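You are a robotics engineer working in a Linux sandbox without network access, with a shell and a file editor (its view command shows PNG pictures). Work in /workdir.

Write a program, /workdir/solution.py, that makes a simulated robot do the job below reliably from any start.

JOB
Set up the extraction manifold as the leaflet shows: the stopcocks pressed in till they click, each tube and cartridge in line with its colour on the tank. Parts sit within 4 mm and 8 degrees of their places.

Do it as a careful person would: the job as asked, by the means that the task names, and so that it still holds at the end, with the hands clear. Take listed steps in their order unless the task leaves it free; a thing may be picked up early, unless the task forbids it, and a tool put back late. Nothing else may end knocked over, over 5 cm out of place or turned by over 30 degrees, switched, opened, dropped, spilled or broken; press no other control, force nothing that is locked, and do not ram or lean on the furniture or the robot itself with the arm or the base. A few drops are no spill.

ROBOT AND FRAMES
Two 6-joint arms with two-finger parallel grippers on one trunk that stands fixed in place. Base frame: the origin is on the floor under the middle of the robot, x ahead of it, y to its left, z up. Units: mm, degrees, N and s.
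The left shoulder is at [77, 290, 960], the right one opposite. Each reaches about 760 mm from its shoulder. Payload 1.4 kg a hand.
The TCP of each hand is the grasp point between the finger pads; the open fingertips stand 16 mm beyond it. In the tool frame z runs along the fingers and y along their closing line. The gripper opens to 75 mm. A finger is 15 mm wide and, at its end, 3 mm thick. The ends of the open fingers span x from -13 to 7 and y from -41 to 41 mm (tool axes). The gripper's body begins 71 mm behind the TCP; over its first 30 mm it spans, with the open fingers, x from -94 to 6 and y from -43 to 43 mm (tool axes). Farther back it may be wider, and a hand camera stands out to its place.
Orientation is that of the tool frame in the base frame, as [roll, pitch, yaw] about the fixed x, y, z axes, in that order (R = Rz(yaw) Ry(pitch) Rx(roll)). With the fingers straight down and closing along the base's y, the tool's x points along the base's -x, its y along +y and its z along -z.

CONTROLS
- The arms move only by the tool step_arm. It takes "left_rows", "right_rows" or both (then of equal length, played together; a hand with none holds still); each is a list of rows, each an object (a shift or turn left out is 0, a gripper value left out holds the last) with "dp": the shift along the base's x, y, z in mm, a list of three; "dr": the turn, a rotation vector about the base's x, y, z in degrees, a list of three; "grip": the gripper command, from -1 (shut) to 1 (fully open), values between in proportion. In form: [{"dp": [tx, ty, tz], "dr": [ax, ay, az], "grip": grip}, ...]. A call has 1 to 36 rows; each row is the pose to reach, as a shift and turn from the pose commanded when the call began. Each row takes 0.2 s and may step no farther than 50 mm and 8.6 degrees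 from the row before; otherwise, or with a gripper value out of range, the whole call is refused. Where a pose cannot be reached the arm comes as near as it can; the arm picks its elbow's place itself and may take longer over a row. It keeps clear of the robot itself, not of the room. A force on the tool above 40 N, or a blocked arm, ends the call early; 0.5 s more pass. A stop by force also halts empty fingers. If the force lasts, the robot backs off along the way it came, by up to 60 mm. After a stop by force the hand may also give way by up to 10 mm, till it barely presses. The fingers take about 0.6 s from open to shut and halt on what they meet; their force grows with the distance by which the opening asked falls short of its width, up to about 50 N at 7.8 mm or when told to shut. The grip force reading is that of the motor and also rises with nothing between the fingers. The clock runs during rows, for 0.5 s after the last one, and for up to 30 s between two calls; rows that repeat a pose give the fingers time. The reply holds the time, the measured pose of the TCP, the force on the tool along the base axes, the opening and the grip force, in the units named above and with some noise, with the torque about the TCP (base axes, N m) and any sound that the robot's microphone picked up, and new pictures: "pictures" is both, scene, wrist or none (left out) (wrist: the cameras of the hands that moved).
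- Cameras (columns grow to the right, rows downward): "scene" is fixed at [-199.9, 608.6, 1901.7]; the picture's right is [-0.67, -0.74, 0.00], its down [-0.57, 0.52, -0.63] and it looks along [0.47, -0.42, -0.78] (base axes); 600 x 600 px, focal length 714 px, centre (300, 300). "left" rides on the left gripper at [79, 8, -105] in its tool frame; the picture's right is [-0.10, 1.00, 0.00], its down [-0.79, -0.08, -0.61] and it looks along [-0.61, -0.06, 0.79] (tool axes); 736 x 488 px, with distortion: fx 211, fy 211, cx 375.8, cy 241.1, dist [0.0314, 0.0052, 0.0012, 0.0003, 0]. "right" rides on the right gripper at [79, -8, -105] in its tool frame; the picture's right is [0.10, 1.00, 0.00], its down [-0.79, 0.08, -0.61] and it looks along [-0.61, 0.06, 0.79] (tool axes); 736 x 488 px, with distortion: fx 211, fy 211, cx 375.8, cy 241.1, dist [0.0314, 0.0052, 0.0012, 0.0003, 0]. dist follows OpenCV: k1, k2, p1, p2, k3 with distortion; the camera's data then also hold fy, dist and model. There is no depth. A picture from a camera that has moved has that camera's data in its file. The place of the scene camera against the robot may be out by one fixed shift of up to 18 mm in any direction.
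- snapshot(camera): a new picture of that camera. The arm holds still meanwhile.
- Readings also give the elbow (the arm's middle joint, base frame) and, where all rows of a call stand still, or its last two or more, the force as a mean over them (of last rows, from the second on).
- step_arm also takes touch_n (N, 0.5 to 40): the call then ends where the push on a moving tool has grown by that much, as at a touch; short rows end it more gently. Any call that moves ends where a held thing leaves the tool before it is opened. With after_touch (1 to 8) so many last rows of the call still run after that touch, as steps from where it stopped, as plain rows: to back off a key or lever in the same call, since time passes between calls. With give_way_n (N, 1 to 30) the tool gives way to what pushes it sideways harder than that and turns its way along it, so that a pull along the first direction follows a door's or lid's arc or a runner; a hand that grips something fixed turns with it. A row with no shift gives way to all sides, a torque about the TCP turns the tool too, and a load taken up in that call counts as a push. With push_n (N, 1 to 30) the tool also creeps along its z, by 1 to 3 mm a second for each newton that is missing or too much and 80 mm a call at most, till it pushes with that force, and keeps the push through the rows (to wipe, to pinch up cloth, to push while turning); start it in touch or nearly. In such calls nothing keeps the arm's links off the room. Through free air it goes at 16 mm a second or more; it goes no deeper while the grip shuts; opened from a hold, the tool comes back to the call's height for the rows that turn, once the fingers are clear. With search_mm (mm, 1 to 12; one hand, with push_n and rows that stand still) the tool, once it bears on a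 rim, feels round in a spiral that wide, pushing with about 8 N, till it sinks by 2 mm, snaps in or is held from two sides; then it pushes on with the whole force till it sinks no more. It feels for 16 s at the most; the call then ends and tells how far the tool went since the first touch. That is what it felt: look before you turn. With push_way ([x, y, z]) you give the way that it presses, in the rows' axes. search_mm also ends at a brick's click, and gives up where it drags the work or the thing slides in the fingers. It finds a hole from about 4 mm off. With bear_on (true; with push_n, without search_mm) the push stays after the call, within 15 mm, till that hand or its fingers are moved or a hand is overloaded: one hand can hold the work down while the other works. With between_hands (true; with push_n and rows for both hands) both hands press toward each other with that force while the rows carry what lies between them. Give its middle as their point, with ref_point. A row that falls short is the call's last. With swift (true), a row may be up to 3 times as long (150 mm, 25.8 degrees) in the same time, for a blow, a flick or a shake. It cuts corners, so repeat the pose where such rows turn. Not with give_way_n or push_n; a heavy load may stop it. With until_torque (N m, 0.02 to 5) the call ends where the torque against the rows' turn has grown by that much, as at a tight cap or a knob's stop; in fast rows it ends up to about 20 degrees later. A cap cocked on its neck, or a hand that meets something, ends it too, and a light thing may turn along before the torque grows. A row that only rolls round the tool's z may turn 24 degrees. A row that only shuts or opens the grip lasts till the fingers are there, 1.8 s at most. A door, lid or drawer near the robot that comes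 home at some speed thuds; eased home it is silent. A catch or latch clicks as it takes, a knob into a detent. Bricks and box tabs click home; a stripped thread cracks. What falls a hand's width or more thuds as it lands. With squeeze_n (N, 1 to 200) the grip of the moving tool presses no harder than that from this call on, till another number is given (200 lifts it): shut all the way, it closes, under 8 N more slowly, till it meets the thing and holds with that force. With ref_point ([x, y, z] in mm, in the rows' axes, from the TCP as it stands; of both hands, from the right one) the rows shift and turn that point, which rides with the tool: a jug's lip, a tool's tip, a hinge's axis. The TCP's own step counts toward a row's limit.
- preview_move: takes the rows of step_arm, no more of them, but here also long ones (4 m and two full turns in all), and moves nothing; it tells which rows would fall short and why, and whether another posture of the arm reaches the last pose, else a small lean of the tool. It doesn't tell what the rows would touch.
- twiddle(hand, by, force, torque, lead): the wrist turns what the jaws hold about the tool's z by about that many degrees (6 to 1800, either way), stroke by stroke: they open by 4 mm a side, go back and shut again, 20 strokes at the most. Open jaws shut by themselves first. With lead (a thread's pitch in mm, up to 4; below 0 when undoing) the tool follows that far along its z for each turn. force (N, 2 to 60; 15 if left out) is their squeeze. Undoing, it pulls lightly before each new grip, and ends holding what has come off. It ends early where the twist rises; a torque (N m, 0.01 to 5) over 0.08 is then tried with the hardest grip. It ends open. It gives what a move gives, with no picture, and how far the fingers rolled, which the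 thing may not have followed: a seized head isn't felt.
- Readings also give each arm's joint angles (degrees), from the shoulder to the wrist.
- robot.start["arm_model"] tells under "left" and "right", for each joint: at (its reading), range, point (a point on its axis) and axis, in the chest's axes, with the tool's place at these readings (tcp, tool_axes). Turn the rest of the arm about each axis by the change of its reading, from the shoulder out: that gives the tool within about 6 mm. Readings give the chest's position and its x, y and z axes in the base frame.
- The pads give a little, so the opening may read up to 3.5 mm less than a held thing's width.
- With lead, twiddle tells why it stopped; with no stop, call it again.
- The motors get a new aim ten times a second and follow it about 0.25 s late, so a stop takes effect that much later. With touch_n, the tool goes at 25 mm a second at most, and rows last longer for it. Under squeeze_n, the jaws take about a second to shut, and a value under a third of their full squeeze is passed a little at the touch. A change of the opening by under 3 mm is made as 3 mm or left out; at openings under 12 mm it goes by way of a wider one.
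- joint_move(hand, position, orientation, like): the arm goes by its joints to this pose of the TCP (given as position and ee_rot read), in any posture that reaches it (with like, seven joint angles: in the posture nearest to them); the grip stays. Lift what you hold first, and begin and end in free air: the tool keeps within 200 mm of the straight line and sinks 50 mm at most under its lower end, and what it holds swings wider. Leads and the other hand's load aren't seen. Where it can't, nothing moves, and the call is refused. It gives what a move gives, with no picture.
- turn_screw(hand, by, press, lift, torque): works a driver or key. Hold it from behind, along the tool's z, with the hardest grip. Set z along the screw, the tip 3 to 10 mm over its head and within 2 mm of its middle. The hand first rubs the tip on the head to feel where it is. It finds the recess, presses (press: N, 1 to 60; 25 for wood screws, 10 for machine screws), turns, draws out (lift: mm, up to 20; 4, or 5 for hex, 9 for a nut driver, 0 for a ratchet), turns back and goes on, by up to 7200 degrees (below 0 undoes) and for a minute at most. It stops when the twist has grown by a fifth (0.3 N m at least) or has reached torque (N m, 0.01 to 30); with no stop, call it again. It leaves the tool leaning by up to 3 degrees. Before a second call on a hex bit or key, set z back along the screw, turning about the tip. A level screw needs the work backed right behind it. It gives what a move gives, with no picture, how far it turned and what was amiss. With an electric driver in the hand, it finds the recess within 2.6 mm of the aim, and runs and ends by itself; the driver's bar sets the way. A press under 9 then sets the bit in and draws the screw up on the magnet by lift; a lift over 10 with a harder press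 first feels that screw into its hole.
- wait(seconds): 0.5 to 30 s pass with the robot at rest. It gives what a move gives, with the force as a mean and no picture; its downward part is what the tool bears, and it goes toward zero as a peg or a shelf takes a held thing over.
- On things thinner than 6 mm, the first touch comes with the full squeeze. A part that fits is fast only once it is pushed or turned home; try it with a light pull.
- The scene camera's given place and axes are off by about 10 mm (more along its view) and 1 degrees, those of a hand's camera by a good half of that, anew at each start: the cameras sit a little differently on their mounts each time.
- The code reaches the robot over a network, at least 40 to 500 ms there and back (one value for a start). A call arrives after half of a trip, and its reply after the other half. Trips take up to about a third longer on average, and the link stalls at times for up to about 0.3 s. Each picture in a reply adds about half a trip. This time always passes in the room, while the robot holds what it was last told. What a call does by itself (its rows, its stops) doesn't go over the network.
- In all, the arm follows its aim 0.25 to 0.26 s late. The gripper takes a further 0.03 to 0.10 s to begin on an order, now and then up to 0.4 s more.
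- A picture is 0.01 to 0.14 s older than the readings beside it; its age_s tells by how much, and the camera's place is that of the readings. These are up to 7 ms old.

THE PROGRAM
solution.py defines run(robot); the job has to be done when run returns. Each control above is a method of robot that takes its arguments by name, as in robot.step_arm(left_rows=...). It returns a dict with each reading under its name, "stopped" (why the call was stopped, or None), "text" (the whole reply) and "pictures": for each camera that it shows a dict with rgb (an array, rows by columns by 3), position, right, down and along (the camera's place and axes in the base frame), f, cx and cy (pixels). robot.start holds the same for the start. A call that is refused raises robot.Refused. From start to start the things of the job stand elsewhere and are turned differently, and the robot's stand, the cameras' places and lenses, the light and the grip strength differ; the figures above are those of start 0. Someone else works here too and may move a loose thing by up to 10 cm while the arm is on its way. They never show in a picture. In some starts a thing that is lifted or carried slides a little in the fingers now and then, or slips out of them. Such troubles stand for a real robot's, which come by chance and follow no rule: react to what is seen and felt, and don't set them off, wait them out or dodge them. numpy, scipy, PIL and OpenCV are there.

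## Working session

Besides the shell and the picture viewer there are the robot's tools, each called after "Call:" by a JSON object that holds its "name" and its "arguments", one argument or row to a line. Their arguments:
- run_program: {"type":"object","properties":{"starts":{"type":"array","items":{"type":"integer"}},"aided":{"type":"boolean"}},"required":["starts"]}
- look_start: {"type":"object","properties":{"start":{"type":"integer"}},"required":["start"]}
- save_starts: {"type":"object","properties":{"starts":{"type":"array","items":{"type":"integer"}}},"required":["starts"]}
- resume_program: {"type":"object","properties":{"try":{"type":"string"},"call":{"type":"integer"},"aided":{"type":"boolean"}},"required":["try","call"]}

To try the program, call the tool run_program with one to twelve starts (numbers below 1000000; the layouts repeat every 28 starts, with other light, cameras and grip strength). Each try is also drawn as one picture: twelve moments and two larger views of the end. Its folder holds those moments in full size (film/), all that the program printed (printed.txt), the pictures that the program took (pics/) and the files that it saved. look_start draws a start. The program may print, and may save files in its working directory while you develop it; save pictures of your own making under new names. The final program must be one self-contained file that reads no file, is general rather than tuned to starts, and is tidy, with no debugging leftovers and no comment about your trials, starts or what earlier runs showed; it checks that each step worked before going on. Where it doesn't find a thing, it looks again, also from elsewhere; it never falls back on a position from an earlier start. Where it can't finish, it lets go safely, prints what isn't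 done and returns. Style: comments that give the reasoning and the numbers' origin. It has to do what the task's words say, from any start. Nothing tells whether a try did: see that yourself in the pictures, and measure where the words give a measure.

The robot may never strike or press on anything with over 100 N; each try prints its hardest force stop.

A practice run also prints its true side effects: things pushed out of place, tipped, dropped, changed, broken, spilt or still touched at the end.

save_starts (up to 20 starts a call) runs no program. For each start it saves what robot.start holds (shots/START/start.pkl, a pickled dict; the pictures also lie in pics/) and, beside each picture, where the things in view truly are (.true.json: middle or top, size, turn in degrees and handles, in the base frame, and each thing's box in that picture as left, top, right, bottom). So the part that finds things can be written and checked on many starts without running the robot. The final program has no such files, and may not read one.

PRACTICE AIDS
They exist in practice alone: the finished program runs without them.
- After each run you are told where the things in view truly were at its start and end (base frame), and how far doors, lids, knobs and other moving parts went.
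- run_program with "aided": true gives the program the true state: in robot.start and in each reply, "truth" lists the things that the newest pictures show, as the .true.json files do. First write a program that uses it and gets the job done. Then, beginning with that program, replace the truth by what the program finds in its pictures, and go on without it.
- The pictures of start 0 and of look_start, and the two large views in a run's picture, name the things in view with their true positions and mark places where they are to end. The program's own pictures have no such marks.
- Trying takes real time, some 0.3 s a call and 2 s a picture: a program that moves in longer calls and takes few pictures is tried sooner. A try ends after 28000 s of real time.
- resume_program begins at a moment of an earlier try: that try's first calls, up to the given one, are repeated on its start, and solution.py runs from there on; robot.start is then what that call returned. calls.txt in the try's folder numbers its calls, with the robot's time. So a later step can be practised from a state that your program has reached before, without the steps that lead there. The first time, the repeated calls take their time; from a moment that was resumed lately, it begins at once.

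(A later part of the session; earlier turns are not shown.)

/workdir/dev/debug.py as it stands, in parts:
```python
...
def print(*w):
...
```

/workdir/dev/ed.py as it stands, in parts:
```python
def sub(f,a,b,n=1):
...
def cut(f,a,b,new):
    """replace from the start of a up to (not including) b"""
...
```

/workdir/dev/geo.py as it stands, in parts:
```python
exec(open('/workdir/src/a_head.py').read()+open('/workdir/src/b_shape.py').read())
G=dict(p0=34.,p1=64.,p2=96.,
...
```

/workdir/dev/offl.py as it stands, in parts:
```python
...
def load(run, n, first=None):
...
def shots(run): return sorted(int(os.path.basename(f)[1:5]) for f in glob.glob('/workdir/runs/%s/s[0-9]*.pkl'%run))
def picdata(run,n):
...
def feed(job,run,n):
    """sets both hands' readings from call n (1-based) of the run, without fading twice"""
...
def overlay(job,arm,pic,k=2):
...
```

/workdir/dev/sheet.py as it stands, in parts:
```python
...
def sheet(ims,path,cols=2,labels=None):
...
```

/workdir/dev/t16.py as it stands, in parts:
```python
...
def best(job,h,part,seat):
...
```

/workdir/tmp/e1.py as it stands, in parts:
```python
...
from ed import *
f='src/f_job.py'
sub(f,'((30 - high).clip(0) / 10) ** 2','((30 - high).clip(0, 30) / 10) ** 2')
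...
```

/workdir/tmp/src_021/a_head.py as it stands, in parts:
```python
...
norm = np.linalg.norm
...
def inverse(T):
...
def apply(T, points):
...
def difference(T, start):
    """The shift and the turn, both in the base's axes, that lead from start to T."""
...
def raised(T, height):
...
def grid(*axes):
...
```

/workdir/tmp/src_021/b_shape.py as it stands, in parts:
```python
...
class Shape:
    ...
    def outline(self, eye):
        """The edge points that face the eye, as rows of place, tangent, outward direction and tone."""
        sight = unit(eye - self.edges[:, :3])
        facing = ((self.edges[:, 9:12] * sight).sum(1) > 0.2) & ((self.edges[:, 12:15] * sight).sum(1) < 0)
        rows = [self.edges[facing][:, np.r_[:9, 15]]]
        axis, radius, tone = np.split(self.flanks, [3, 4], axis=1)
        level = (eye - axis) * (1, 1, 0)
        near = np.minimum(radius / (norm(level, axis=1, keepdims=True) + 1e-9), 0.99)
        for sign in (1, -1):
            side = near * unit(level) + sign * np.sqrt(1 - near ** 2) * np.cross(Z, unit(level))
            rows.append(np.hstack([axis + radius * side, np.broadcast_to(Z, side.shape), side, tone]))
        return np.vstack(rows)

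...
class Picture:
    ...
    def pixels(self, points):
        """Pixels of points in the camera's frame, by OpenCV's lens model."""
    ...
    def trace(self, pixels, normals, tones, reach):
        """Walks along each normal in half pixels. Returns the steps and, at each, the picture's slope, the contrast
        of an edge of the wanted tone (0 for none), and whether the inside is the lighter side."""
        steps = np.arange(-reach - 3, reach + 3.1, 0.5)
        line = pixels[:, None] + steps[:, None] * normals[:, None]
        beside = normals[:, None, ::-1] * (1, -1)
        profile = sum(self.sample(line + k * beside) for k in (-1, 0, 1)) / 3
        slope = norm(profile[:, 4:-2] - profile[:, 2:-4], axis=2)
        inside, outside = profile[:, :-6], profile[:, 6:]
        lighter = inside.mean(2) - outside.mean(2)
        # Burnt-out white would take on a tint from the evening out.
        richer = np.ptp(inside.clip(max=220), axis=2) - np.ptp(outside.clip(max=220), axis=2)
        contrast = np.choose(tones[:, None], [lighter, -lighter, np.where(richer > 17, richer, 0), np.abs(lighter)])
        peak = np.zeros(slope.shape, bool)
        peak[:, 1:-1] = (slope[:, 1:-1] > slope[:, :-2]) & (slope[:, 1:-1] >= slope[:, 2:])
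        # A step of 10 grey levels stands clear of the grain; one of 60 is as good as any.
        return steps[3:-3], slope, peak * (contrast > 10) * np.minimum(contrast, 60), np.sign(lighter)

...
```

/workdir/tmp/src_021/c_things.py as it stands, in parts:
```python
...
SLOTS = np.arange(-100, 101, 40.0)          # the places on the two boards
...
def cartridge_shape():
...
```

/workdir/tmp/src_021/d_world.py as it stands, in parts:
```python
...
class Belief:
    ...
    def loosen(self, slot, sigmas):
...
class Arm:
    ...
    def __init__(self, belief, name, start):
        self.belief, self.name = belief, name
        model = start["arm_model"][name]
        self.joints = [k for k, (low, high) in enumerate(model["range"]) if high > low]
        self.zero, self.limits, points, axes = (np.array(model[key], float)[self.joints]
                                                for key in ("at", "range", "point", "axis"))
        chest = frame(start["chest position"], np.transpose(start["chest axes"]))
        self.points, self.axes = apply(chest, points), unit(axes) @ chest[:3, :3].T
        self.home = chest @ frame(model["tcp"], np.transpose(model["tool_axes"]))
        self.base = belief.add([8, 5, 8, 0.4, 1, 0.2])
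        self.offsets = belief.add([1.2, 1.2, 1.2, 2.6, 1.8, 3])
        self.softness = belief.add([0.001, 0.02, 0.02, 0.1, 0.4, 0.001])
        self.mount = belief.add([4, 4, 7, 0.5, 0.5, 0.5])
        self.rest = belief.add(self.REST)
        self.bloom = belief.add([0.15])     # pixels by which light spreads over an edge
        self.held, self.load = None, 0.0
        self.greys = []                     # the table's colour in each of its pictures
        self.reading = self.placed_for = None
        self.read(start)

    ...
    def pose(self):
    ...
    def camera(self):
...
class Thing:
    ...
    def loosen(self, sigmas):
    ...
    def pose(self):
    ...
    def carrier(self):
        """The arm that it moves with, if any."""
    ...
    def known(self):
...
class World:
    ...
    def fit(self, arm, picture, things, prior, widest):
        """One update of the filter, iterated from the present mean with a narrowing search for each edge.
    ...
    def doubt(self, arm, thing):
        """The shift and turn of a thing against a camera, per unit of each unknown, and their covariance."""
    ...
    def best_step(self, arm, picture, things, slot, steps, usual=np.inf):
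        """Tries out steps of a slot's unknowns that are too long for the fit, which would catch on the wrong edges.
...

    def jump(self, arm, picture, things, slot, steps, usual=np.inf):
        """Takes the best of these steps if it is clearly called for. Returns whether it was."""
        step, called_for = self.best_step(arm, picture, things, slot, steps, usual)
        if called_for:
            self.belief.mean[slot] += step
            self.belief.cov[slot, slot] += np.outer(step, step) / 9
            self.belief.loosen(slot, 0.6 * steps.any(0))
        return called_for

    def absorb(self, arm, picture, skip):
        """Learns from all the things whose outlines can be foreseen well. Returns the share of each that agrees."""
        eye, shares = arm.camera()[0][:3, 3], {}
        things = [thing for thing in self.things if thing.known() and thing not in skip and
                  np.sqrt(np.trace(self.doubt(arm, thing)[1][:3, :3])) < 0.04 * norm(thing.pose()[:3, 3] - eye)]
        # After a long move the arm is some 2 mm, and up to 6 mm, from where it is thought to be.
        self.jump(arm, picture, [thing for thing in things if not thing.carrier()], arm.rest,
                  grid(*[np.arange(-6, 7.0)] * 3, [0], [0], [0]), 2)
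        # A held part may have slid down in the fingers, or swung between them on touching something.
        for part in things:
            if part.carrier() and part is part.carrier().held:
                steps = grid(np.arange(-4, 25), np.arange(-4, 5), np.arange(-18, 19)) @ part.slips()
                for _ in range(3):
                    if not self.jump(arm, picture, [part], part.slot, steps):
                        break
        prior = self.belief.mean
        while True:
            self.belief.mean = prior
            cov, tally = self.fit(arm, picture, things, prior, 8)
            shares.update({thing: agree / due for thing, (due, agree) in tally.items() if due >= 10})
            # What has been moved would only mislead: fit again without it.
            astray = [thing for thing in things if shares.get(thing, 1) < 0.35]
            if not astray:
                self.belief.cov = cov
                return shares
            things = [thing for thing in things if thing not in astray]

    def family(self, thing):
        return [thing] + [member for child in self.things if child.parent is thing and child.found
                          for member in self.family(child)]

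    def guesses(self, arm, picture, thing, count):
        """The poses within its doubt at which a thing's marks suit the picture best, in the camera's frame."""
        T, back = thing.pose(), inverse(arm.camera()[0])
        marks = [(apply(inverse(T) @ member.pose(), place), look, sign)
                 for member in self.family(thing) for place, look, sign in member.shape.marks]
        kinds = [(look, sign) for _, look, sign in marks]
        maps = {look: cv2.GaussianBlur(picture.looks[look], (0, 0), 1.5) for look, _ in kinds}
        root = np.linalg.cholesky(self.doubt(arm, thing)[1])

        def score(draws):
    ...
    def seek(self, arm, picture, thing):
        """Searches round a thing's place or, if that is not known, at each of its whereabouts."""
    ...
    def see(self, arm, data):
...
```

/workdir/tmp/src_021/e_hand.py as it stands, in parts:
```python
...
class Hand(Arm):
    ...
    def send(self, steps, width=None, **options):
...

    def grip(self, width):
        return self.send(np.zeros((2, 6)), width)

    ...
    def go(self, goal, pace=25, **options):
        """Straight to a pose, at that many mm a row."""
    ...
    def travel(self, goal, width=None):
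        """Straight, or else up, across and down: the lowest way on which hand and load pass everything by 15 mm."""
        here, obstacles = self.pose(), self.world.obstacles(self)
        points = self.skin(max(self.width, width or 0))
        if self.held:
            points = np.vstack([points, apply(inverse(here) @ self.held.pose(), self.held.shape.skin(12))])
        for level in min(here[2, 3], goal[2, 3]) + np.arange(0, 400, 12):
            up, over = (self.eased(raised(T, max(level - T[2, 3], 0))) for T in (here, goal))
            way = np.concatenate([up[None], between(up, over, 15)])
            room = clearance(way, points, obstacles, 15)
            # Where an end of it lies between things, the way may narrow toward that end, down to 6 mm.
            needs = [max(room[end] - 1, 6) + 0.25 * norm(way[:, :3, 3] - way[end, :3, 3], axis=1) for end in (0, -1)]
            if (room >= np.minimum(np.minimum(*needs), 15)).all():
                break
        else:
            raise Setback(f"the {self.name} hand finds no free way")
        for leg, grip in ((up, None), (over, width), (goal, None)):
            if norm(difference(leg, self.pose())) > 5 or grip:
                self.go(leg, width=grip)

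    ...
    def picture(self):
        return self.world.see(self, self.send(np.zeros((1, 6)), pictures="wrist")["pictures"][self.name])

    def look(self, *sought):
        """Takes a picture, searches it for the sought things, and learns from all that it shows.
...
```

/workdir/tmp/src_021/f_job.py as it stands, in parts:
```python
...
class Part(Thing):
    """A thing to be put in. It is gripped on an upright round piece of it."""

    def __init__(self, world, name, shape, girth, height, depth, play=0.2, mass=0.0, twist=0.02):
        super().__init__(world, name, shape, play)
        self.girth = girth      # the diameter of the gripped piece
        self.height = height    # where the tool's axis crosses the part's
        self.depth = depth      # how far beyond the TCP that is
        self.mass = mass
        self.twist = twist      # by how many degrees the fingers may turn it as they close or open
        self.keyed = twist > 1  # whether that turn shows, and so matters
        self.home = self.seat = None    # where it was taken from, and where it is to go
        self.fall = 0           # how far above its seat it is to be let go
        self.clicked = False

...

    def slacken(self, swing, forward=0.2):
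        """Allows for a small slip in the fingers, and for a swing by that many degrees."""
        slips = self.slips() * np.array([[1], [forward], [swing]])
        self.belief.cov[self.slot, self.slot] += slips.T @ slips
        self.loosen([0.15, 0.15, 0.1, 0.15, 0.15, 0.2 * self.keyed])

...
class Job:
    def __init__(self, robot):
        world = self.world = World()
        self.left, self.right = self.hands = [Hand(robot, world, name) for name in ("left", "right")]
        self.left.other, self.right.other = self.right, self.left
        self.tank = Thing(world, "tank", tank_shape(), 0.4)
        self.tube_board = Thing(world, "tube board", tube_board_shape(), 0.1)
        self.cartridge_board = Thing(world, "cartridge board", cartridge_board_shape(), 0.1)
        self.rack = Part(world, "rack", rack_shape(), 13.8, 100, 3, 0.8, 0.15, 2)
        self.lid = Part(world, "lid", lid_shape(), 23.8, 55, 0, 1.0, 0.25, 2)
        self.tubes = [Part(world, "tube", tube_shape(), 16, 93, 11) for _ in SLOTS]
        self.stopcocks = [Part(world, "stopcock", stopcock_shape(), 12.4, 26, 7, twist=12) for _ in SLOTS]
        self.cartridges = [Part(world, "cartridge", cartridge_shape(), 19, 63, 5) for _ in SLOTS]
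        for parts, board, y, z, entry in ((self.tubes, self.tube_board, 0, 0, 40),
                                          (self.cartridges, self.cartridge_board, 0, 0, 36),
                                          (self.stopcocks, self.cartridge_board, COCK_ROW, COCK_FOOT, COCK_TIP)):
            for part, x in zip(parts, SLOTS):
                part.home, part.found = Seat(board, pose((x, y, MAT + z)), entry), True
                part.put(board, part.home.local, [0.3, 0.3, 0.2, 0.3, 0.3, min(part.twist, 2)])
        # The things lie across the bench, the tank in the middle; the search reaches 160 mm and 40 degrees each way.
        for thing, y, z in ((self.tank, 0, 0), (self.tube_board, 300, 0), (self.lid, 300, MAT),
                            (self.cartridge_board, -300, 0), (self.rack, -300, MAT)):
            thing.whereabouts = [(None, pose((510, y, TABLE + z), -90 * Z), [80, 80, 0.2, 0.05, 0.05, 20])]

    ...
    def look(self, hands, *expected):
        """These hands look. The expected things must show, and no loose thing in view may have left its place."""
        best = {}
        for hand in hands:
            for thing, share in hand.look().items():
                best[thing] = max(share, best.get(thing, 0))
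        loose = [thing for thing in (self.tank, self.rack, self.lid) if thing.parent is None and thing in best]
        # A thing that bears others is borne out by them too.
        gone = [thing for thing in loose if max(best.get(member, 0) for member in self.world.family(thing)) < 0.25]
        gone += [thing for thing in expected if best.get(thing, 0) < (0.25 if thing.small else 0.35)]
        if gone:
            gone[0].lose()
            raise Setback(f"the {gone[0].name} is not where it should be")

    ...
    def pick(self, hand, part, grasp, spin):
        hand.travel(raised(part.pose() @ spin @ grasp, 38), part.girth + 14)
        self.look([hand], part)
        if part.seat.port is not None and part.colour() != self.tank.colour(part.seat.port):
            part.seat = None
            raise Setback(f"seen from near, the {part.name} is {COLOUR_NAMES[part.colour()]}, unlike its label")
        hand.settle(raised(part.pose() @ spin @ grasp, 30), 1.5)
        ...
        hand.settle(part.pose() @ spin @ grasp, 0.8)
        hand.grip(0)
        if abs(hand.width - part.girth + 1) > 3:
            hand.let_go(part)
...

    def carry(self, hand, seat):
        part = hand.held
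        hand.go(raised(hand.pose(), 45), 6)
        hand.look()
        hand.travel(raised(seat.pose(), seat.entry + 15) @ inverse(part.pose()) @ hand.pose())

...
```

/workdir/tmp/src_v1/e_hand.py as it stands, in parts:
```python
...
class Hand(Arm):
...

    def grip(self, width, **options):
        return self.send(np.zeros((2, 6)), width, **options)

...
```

```bash
cd /workdir/dev && export OMP_NUM_THREADS=1 OPENBLAS_NUM_THREADS=1 && cat > t33.py <<'E'
from offl import *
# median shares by thing over a sample of looks
rng=np.random.default_rng(1); by={}
for run in sys.argv[1:]:
    ns=shots(run); ns=[ns[i] for i in sorted(rng.choice(np.arange(12,len(ns)),14,replace=False))]
    for n in ns:
        job,arm=load(run,n); W=job.world; pic=W.see(arm,picdata(run,n)); B=W.belief
        things=[t for t in W.things if t.known() and t is not arm.other.fingers]
        cov,t=W.fit(arm,pic,things,B.mean.copy(),8)
        for th,(due,ag) in t.items():
            if due>=10: by.setdefault(th.name+('*' if th.carrier() else '')+('_in' if th.name=='tube' and th.parent is job.rack else ''),[]).append(ag/due)
for k in sorted(by): print('%-16s n %3d  p10 %.2f p25 %.2f med %.2f'%(k,len(by[k]),*np.percentile(by[k],[10,25,50])))
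E
R="021_start112 021_start115 021_start116 021_start117 021_start120 021_start122 021_start123 021_start130"; python t33.py $R > ../tmp/old.txt; python - <<'E'
from ed import *
sub('src/b_shape.py','''        # Burnt-out white would take on a tint from the evening out.
        richer = np.ptp(inside.clip(max=220), axis=2) - np.ptp(outside.clip(max=220), axis=2)
''','''        # Saturation, damped in the dark. Burnt-out white would take on a tint from the evening out.
        richer = np.subtract(*(250 * np.ptp(side.clip(max=220), axis=2) / (side.max(2) + 80) for side in (inside, outside)))
''')
E
python t33.py $R > ../tmp/new.txt; paste ../tmp/old.txt ../tmp/new.txt
```

```text
cartridge        n 205  p10 0.53 p25 0.74 med 0.89	cartridge        n 205  p10 0.64 p25 0.82 med 0.95
cartridge board  n  59  p10 0.78 p25 0.91 med 1.00	cartridge board  n  59  p10 0.72 p25 0.90 med 1.00
cartridge*       n  21  p10 0.47 p25 0.56 med 0.71	cartridge*       n  21  p10 0.63 p25 0.79 med 0.89
fingers*         n   4  p10 0.76 p25 0.90 med 0.99	fingers*         n   4  p10 0.76 p25 0.90 med 0.99
lid              n  71  p10 0.77 p25 0.86 med 0.92	lid              n  71  p10 0.77 p25 0.86 med 0.92
lid*             n  10  p10 0.41 p25 0.53 med 0.80	lid*             n  10  p10 0.41 p25 0.52 med 0.80
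rack             n  89  p10 0.13 p25 0.27 med 0.47	rack             n  89  p10 0.12 p25 0.27 med 0.48
rack*            n   3  p10 0.63 p25 0.64 med 0.66	rack*            n   3  p10 0.63 p25 0.64 med 0.65
stopcock         n 238  p10 0.46 p25 0.59 med 0.70	stopcock         n 238  p10 0.50 p25 0.64 med 0.73
stopcock*        n  25  p10 0.24 p25 0.65 med 0.70	stopcock*        n  25  p10 0.24 p25 0.67 med 0.75
tank             n  75  p10 0.75 p25 0.90 med 0.95	tank             n  75  p10 0.76 p25 0.89 med 0.95
tube             n  21  p10 0.64 p25 0.85 med 0.92	tube             n  21  p10 0.67 p25 0.88 med 0.94
tube board       n  47  p10 0.69 p25 1.00 med 1.00	tube board       n  47  p10 0.68 p25 1.00 med 1.00
tube*            n  21  p10 0.74 p25 0.87 med 0.96	tube*            n  21  p10 0.74 p25 0.90 med 0.97
tube_in          n 219  p10 0.00 p25 0.00 med 0.44	tube_in          n 219  p10 0.00 p25 0.11 med 0.64
```

```bash
cd /workdir/dev && export OMP_NUM_THREADS=1 OPENBLAS_NUM_THREADS=1 && python - <<'E'
from ed import *
cut('src/d_world.py','    def jump(self','    def family(self','''    def absorb(self, arm, picture, skip):
        """Learns from all the standing things whose outlines can be foreseen well. Returns the share of each that agrees."""
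        belief, eye, shares = self.belief, arm.camera()[0][:3, 3], {}
        things = [thing for thing in self.things if thing.known() and not thing.carrier() and thing not in skip and
                  np.sqrt(np.trace(self.doubt(arm, thing)[1][:3, :3])) < 0.04 * norm(thing.pose()[:3, 3] - eye)]
        # After a long move the arm is some 2 mm, and up to 6 mm, from where it is thought to be.
        step, called_for = self.best_step(arm, picture, things, arm.rest, grid(*[np.arange(-6, 7.0)] * 3, [0], [0], [0]), 2)
        if called_for:
            belief.mean[arm.rest] += step
            belief.cov[arm.rest, arm.rest] += np.outer(step, step) / 9 + np.diag([0.4] * 3 + [0] * 3)
        prior, things = belief.mean, things + [arm.fingers]
        while True:
            belief.mean = prior
            cov, tally = self.fit(arm, picture, things, prior, 8)
            shares.update({thing: agree / due for thing, (due, agree) in tally.items() if due >= 10})
            # What has been moved would only mislead: fit again without it.
            astray = [thing for thing in things if shares.get(thing, 1) < 0.35]
            if not astray:
                belief.cov = cov
                return shares
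            things = [thing for thing in things if thing not in astray]

    def follow(self, part, arms):
        """Fits a held part to these arms' last pictures. Returns the share of its outline that agrees.

        A poor fit means that it has slid or swung in the fingers. Then a fan of such slips is tried as well."""
        belief, results = self.belief, []
        part.slacken(0.3)
        mean, cov, slips = belief.mean, belief.cov, part.slips()
        for slide, swing in [(None, 0)] + list(grid((0, 5, 11), range(-15, 16, 5))):
            belief.mean, belief.cov, shares = mean.copy(), cov.copy(), []
            if slide is not None:
                belief.mean[part.slot] += (slide, 0, swing) @ slips
                part.loosen([0.5] * 3 + [1.5] * 3)
                part.slacken(2.5, 1.5, 2)
            for arm in arms:
                belief.cov, tally = self.fit(arm, arm.last, [part], belief.mean, 8)
                due, agree = tally.get(part, (0, 0))
                shares.append(agree / (due + 1))
            # A slip has to fit clearly better than no slip, and the more so the greater it is.
            odds = 0 if slide is None else 0.12 + 0.005 * (slide + abs(swing))
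            results.append((np.mean(shares) - odds, belief.mean, belief.cov))
            if results[0][0] > 0.7:
                break
        share, belief.mean, belief.cov = max(results, key=lambda result: result[0])
        return share

''')
sub('src/d_world.py','''        self.reading = self.placed_for = None''','''        self.reading = self.placed_for = self.last = None''')
sub('src/e_hand.py','''        return self.world.see(self, self.send(np.zeros((1, 6)), pictures="wrist")["pictures"][self.name])''','''        self.last = self.world.see(self, self.send(np.zeros((1, 6)), pictures="wrist")["pictures"][self.name])
        return self.last''')
sub('src/e_hand.py','''        if self.held:
            self.held.slacken(0.3)
        found = [member for thing in sought if world.seek(self, picture, thing) for member in world.family(thing)]
        shares = world.absorb(self, picture, skip=found + [self.other.fingers])
''','''        found = [thing for thing in sought if world.seek(self, picture, thing)]
        shares = world.absorb(self, picture, skip=[member for thing in found for member in world.family(thing)])
''')
sub('src/e_hand.py','''    def grip(self, width):
        return self.send(np.zeros((2, 6)), width)''','''    def grip(self, width, **options):
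        return self.send(np.zeros((2, 6)), width, **options)''')
sub('src/f_job.py','''    def slacken(self, swing, forward=0.2):
        """Allows for a small slip in the fingers, and for a swing by that many degrees."""
        slips = self.slips() * np.array([[1], [forward], [swing]])''','''    def slacken(self, swing, forward=0.2, down=1):
        """Allows for a slip in the fingers by that many degrees and mm."""
        slips = self.slips() * np.array([[down], [forward], [swing]])''')
sub('src/f_job.py','''                best[thing] = max(share, best.get(thing, 0))
''','''                best[thing] = max(share, best.get(thing, 0))
        if hands[0].held:
            self.world.follow(hands[0].held, hands)
''')
sub('src/f_job.py','''        hand.look()
        hand.held, hand.load = part, part.mass
''','''        hand.held = part
        self.look([hand])
''')
sub('src/f_job.py','''        hand.go(raised(hand.pose(), 45), 6)
        hand.look()
''','''        hand.load = part.mass
        hand.go(raised(hand.pose(), 45), 6)
        self.look([hand])
''')
sub('src/f_job.py','''        hand.grip(0)
''','''        hand.grip(0, squeeze_n=part.squeeze)
''')
sub('src/f_job.py','''mass=0.0, twist=0.02):''','''mass=0.0, twist=0.02, squeeze=200):''')
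sub('src/f_job.py','''        self.mass = mass
''','''        self.mass, self.squeeze = mass, squeeze
''')
sub('src/f_job.py','''        self.cartridges = [Part(world, "cartridge", cartridge_shape(), 19, 63, 5) for _ in SLOTS]''','''        # A cartridge is held by its thin rim, which the full squeeze would sink into the pads till it sticks there.
        self.cartridges = [Part(world, "cartridge", cartridge_shape(), 19.6, 63, 5, squeeze=20) for _ in SLOTS]''')
E
cat > t34.py <<'E'
from offl import *
# replay a two-view look (own n, watcher n+1) with the new follow
for a in sys.argv[1:]:
    run,n=a.split(':'); n=int(n); job,arm=load(run,n); W=job.world; part=arm.held; T0=inverse(arm.pose())@part.pose(); t0=time.time()
    arm.last=W.see(arm,picdata(run,n)); W.absorb(arm,arm.last,[]); arms=[arm]
    if n+1 in shots(run):
        o=arm.other; st=pickle.load(open('/workdir/runs/%s/s%04d.pkl'%(run,n+1),'rb'))
        feed(job,run,n+1); o.last=W.see(o,picdata(run,n+1)); W.absorb(o,o.last,[]); arms.append(o)
    s=W.follow(part,arms); g=pose(part.height*Z); T=inverse(arm.pose())@part.pose()
    print(a,part.name,len(arms),'%.2f'%s,difference(T@g,T0@g),'%.1fs'%(time.time()-t0))
E
python t34.py 021_start116:329 021_start113:337 020_start58:349 020_start73:339 021_start124:34 020_start74:43 021_start112:36 021_start112:154 021_start115:387 021_start122:636 020_start58:176 020_start83:165 020_start65:389 021_start120:679
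```

```text
021_start116:329 lid 2 0.58 [0.67 1.01 2.81 3.27 9.68 0.78] 4.3s
021_start113:337 lid 2 0.55 [ 0.55 -0.33  0.83  1.3   0.31  2.24] 4.4s
020_start58:349 lid 1 0.65 [ 3.08 -0.21  3.04 -0.09  0.01 -0.09] 2.3s
020_start73:339 lid 1 0.79 [ 2.22  0.29  2.9  -0.19  0.01 -0.16] 2.6s
021_start124:34 rack 2 0.49 [-0.69 -0.56  1.33 -0.27  6.92  0.59] 3.7s
020_start74:43 rack 2 0.39 [ 1.11 -0.29 -2.44 -1.39  2.39 -1.1 ] 3.8s
021_start112:36 rack 2 0.58 [-0.03  0.22 -0.01  0.04  0.05 -0.05] 3.9sTraceback (most recent call last):
  File "/workdir/dev/t34.py", line 4, in <module>
    run,n=a.split(':'); n=int(n); job,arm=load(run,n); W=job.world; part=arm.held; T0=inverse(arm.pose())@part.pose(); t0=time.time()
                                                                                                          ^^^^^^^^^
AttributeError: 'NoneType' object has no attribute 'pose'
```

```bash
cd /workdir/dev && export OMP_NUM_THREADS=1 OPENBLAS_NUM_THREADS=1 && cat > t35.py <<'E'
from offl import *
from sheet import sheet
ims=[];lab=[]
for a in sys.argv[1:]:
    run,n=a.split(':'); n=int(n); job,arm=load(run,n); W=job.world; B=W.belief; part=arm.held; T0=inverse(arm.pose())@part.pose()
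    arm.last=W.see(arm,picdata(run,n)); W.absorb(arm,arm.last,[]); arms=[arm]
    if n+1 in shots(run):
        o=arm.other; feed(job,run,n+1); o.last=W.see(o,picdata(run,n+1)); W.absorb(o,o.last,[]); arms.append(o)
    m0,c0=B.mean.copy(),B.cov.copy(); res=[]; g=pose(part.height*Z)
    for sw in range(-15,16,5):
      for dn in (0,5):
        B.mean=m0.copy(); B.cov=c0.copy(); B.mean[part.slot]+=np.array([dn,0,sw])@part.slips(); part.loosen([1,1,1,2.5,2.5,2.5]); part.slacken(2.5,1.5,2)
        for h in arms: B.cov,t=W.fit(h,h.last,[part],B.mean,8)
        m=B.mean.copy(); tl=[]
        for h in arms: _,t=W.fit(h,h.last,[part],B.mean,1); tl.append(t.get(part,(1,0))); B.mean=m.copy()
        res.append((np.mean([b/(a_+1) for a_,b in tl]),np.ravel(tl),sw,dn,difference(inverse(arm.pose())@part.pose()@g,T0@g),m))
    res.sort(key=lambda r:-r[0]); print(a,part.name)
    for r in res[:4]: print('   %.2f'%r[0],*r[1:5])
    B.mean=res[0][-1]
    for h in arms:
        c=h.last.pixels(apply(inverse(h.camera()[0]),apply(part.pose(),[(0,0,40)])))[0]; im=overlay(job,h,h.last)[::-1,::-1]
        x0,y0=np.clip(2*c-(400,150),0,(1472-800,976-300)).astype(int); ims.append(im[y0:y0+300,x0:x0+800][::-1,::-1]); lab.append(a)
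sheet(ims,'/workdir/tmp/s0.png',2,lab)
E
python t35.py 021_start116:329 021_start113:337 021_start124:34 020_start74:43 020_start58:349 020_start73:339
```

```text
021_start116:329 lid
   0.94 [157 145 166 160] 15 0 [0.78 1.06 3.24 4.48 9.7  1.18]
   0.93 [157 143 166 159] 10 0 [0.76 1.05 3.08 4.69 9.57 1.42]
   0.75 [358 270 281 213] 0 5 [ 2.17  0.35  1.34  2.36 -0.25  3.5 ]
   0.75 [358 270 279 209] 5 5 [ 2.17  0.39  1.3   2.42 -0.15  3.54]
021_start113:337 lid
   0.90 [182 158 166 155] 10 0 [-1.2   0.55  3.19  4.64  9.61  1.13]
   0.83 [363 308 284 232] 5 0 [ 0.58 -0.25  0.91  2.01  0.27  2.88]
   0.82 [363 305 290 236] 0 0 [ 0.51 -0.32  1.02  1.76  0.23  2.66]
   0.58 [364 182 308 206] 0 5 [ 1.67 -0.54  0.96  1.41 -0.32  1.98]
021_start124:34 rack
   0.70 [127 101 164 101] 5 0 [-0.83 -0.52  2.04 -0.52  7.18  0.59]
   0.63 [114  90 180  85] 10 0 [-0.54 -0.46  3.8   2.69 11.18  2.41]
   0.59 [153 112 174  78] 0 0 [-1.68 -0.37  4.94 -0.17  6.29  0.57]
   0.53 [277 112 156 104] -5 5 [ 3.3  -0.07  2.09  0.03 -1.36 -0.07]
020_start74:43 rack
   0.57 [279 153 151  91] 5 0 [ 1.98 -0.43 -3.57 -2.04  1.19 -1.75]
   0.44 [281 164 176  53] 0 0 [ 1.11 -0.14  0.12 -2.29  0.11 -1.87]
   0.38 [117  60 129  32] 15 0 [ 0.98 -0.81  1.07  2.89 16.4   2.97]
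   0.30 [281 113 216  45] 0 5 [ 4.34 -0.64 -1.19 -1.84 -1.57 -0.85]
020_start58:349 lid
   0.95 [160 153] 10 0 [ 1.71  0.18  4.71  1.28 10.48 -1.42]
   0.95 [160 153] 15 0 [ 1.86  0.16  4.8   1.2  10.84 -1.49]
   0.77 [368 284] 0 5 [ 3.08 -0.22  3.03 -0.09 -0.02 -0.09]
   0.77 [368 283] 5 5 [ 3.13 -0.24  2.99 -0.1   0.15 -0.12]
020_start73:339 lid
   0.88 [373 328] 0 5 [ 2.22  0.3   2.99 -0.21  0.03 -0.15]
   0.87 [373 325] 5 5 [ 2.24  0.29  2.96 -0.2   0.1  -0.16]
   0.87 [373 324] -5 5 [ 2.19  0.3   2.99 -0.22 -0.12 -0.13]
   0.86 [373 323] 0 0 [ 2.22  0.3   2.89 -0.18 -0.03 -0.15]
```

View /workdir/tmp/s0.png

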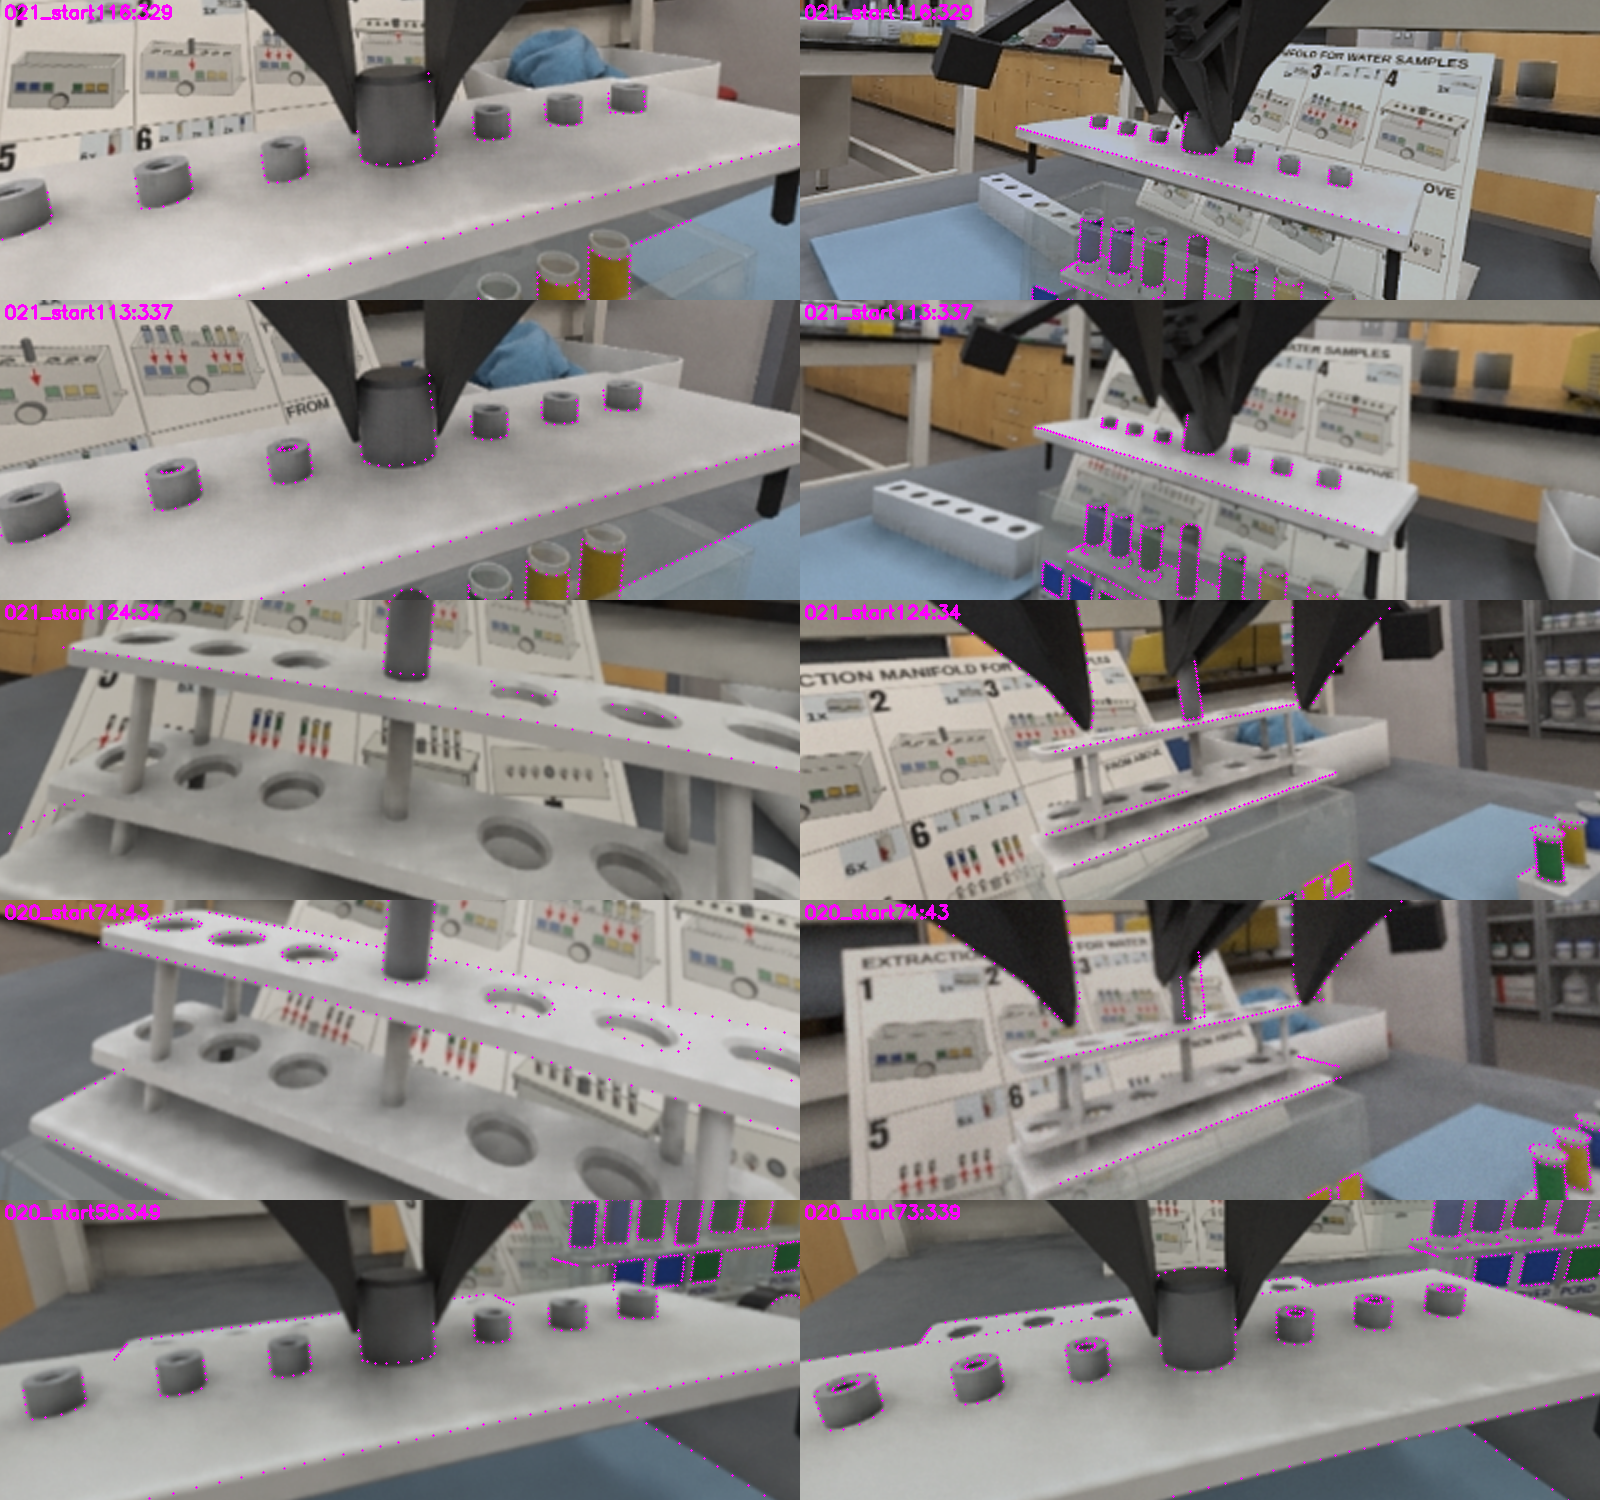

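```bash
cd /workdir/dev && export OMP_NUM_THREADS=1 OPENBLAS_NUM_THREADS=1 && python - <<'E'
from ed import *
sub('src/b_shape.py','''        facing = ((self.edges[:, 9:12] * sight).sum(1) > 0.2) & ((self.edges[:, 12:15] * sight).sum(1) < 0)
''','''        seen, hidden = self.edges[:, 9:12], self.edges[:, 12:15]
        # A flat figure that is seen at under 12 degrees is too thin to tell its two sides apart.
        facing = ((seen * sight).sum(1) > -0.2 * (seen * hidden).sum(1)) & ((hidden * sight).sum(1) < 0)
''')
E
R="021_start112 021_start115 021_start116 021_start117 021_start120 021_start122 021_start123 021_start130"; python t33.py $R > ../tmp/new2.txt; paste ../tmp/new.txt ../tmp/new2.txt
sed -i 's/for sw in range(-15,16,5):/for sw,tw in [(s,0) for s in range(-15,16,5)]+[(0,4),(0,-4)]:/; s/part.loosen(\[1,1,1,2.5,2.5,2.5\]); part.slacken(2.5,1.5,2)/B.mean[part.slot][5]+=tw; part.loosen([.5,.5,.5,1,1,2]); part.slacken(2.5,1.5,2)/; s/res.append((np.mean(\[b\/(a_+1) for a_,b in tl\]),np.ravel(tl),sw,dn/res.append((np.sum([b-.5*a_ for a_,b in tl]),np.ravel(tl),(sw,tw),dn/' t35.py; python t35.py 021_start116:329 021_start113:337 021_start124:34 020_start74:43 020_start58:349 021_start112:36
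```

```text
cartridge        n 205  p10 0.64 p25 0.82 med 0.95	cartridge        n 205  p10 0.64 p25 0.82 med 0.94
cartridge board  n  59  p10 0.72 p25 0.90 med 1.00	cartridge board  n  59  p10 0.76 p25 0.88 med 0.99
cartridge*       n  21  p10 0.63 p25 0.79 med 0.89	cartridge*       n  21  p10 0.63 p25 0.79 med 0.89
fingers*         n   4  p10 0.76 p25 0.90 med 0.99	fingers*         n   4  p10 0.76 p25 0.90 med 0.99
lid              n  71  p10 0.77 p25 0.86 med 0.92	lid              n  71  p10 0.59 p25 0.85 med 0.92
lid*             n  10  p10 0.41 p25 0.52 med 0.80	lid*             n  10  p10 0.42 p25 0.53 med 0.79
rack             n  89  p10 0.12 p25 0.27 med 0.48	rack             n  91  p10 0.12 p25 0.28 med 0.46
rack*            n   3  p10 0.63 p25 0.64 med 0.65	rack*            n   3  p10 0.62 p25 0.63 med 0.65
stopcock         n 238  p10 0.50 p25 0.64 med 0.73	stopcock         n 246  p10 0.59 p25 0.64 med 0.75
stopcock*        n  25  p10 0.24 p25 0.67 med 0.75	stopcock*        n  25  p10 0.26 p25 0.67 med 0.77
tank             n  75  p10 0.76 p25 0.89 med 0.95	tank             n  75  p10 0.73 p25 0.89 med 0.95
tube             n  21  p10 0.67 p25 0.88 med 0.94	tube             n  21  p10 0.67 p25 0.88 med 0.94
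tube board       n  47  p10 0.68 p25 1.00 med 1.00	tube board       n  49  p10 0.69 p25 0.99 med 1.00
tube*            n  21  p10 0.74 p25 0.90 med 0.97	tube*            n  21  p10 0.74 p25 0.90 med 0.97
tube_in          n 219  p10 0.00 p25 0.11 med 0.64	tube_in          n 219  p10 0.00 p25 0.11 med 0.64
021_start116:329 lid
   188.00 [365 284 353 263] (0, -4) 5 [ 2.14  0.36  1.25  2.47 -0.21  3.55]
   187.00 [365 283 353 263] (0, -4) 0 [ 2.13  0.38  1.08  2.53 -0.36  3.58]
   179.00 [366 280 352 258] (5, 0) 5 [2.29 0.33 1.6  2.4  0.35 3.38]
   16.50 [363 145 354 230] (0, 0) 5 [ 2.63 -0.21  1.4   0.97  0.33  1.7 ]
021_start113:337 lid
   236.00 [363 316 355 279] (0, -4) 0 [ 0.41 -0.19  1.47  2.31  0.04  3.12]
   227.00 [363 312 357 275] (0, -4) 5 [ 0.41 -0.18  1.55  2.31  0.02  3.12]
   218.50 [363 304 354 273] (5, 0) 0 [ 0.57 -0.28  0.91  1.92  0.33  2.79]
   210.50 [362 297 357 273] (0, 0) 0 [ 0.52 -0.33  0.97  1.56  0.28  2.47]
021_start124:34 rack
   78.00 [276 167 236 167] (0, -4) 5 [2.74 0.03 2.38 0.85 0.99 0.29]
   51.50 [274 157 235 149] (0, 0) 5 [ 3.58 -0.1   0.31 -0.72  0.79 -0.54]
   49.00 [279 145 237 162] (0, 4) 5 [ 3.5  -0.17  1.2  -1.58  0.22 -0.99]
   43.00 [274 152 234 145] (5, 0) 5 [ 3.4  -0.11  0.91 -0.32  1.61 -0.21]
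020_start74:43 rack
   -3.50 [284 173 233  82] (0, 4) 0 [ 1.66 -0.49 -1.69 -3.62  0.52 -2.56]
   -26.00 [284 148 234  85] (0, 4) 5 [ 1.37 -0.53  0.77 -3.89  1.12 -2.42]
   -29.50 [278 122 229 102] (5, 0) 0 [ 0.33 -0.4  -1.14 -1.98  3.02 -1.33]
   -64.50 [279 115 228  74] (0, 0) 0 [ 0.31 -0.15  0.6  -0.88  1.53 -0.56]
020_start58:349 lid
   99.50 [375 287] (5, 0) 5 [ 3.11 -0.22  3.03 -0.11  0.17 -0.11]
   99.50 [375 287] (0, 4) 5 [ 3.09 -0.24  3.04 -0.16  0.05 -0.13]
   98.50 [375 286] (0, -4) 5 [ 3.05 -0.17  3.1   0.    0.01 -0.01]
   97.50 [375 285] (0, 0) 5 [ 3.09 -0.21  3.05 -0.1   0.05 -0.1 ]
021_start112:36 rack
   36.50 [309 215 300 126] (-5, 0) 0 [-0.03  0.33 -0.02  0.05  0.04 -0.07]
   33.50 [309 215 300 123] (0, 0) 0 [-0.07  0.33 -0.02  0.06  0.15 -0.05]
   16.50 [305 170 300 149] (0, 4) 0 [-0.46  0.2  -0.01 -1.12  1.38 -0.92]
   9.00 [301 170 301 140] (0, -4) 0 [-0.38  0.39  0.24  1.06  1.21  0.65]
```

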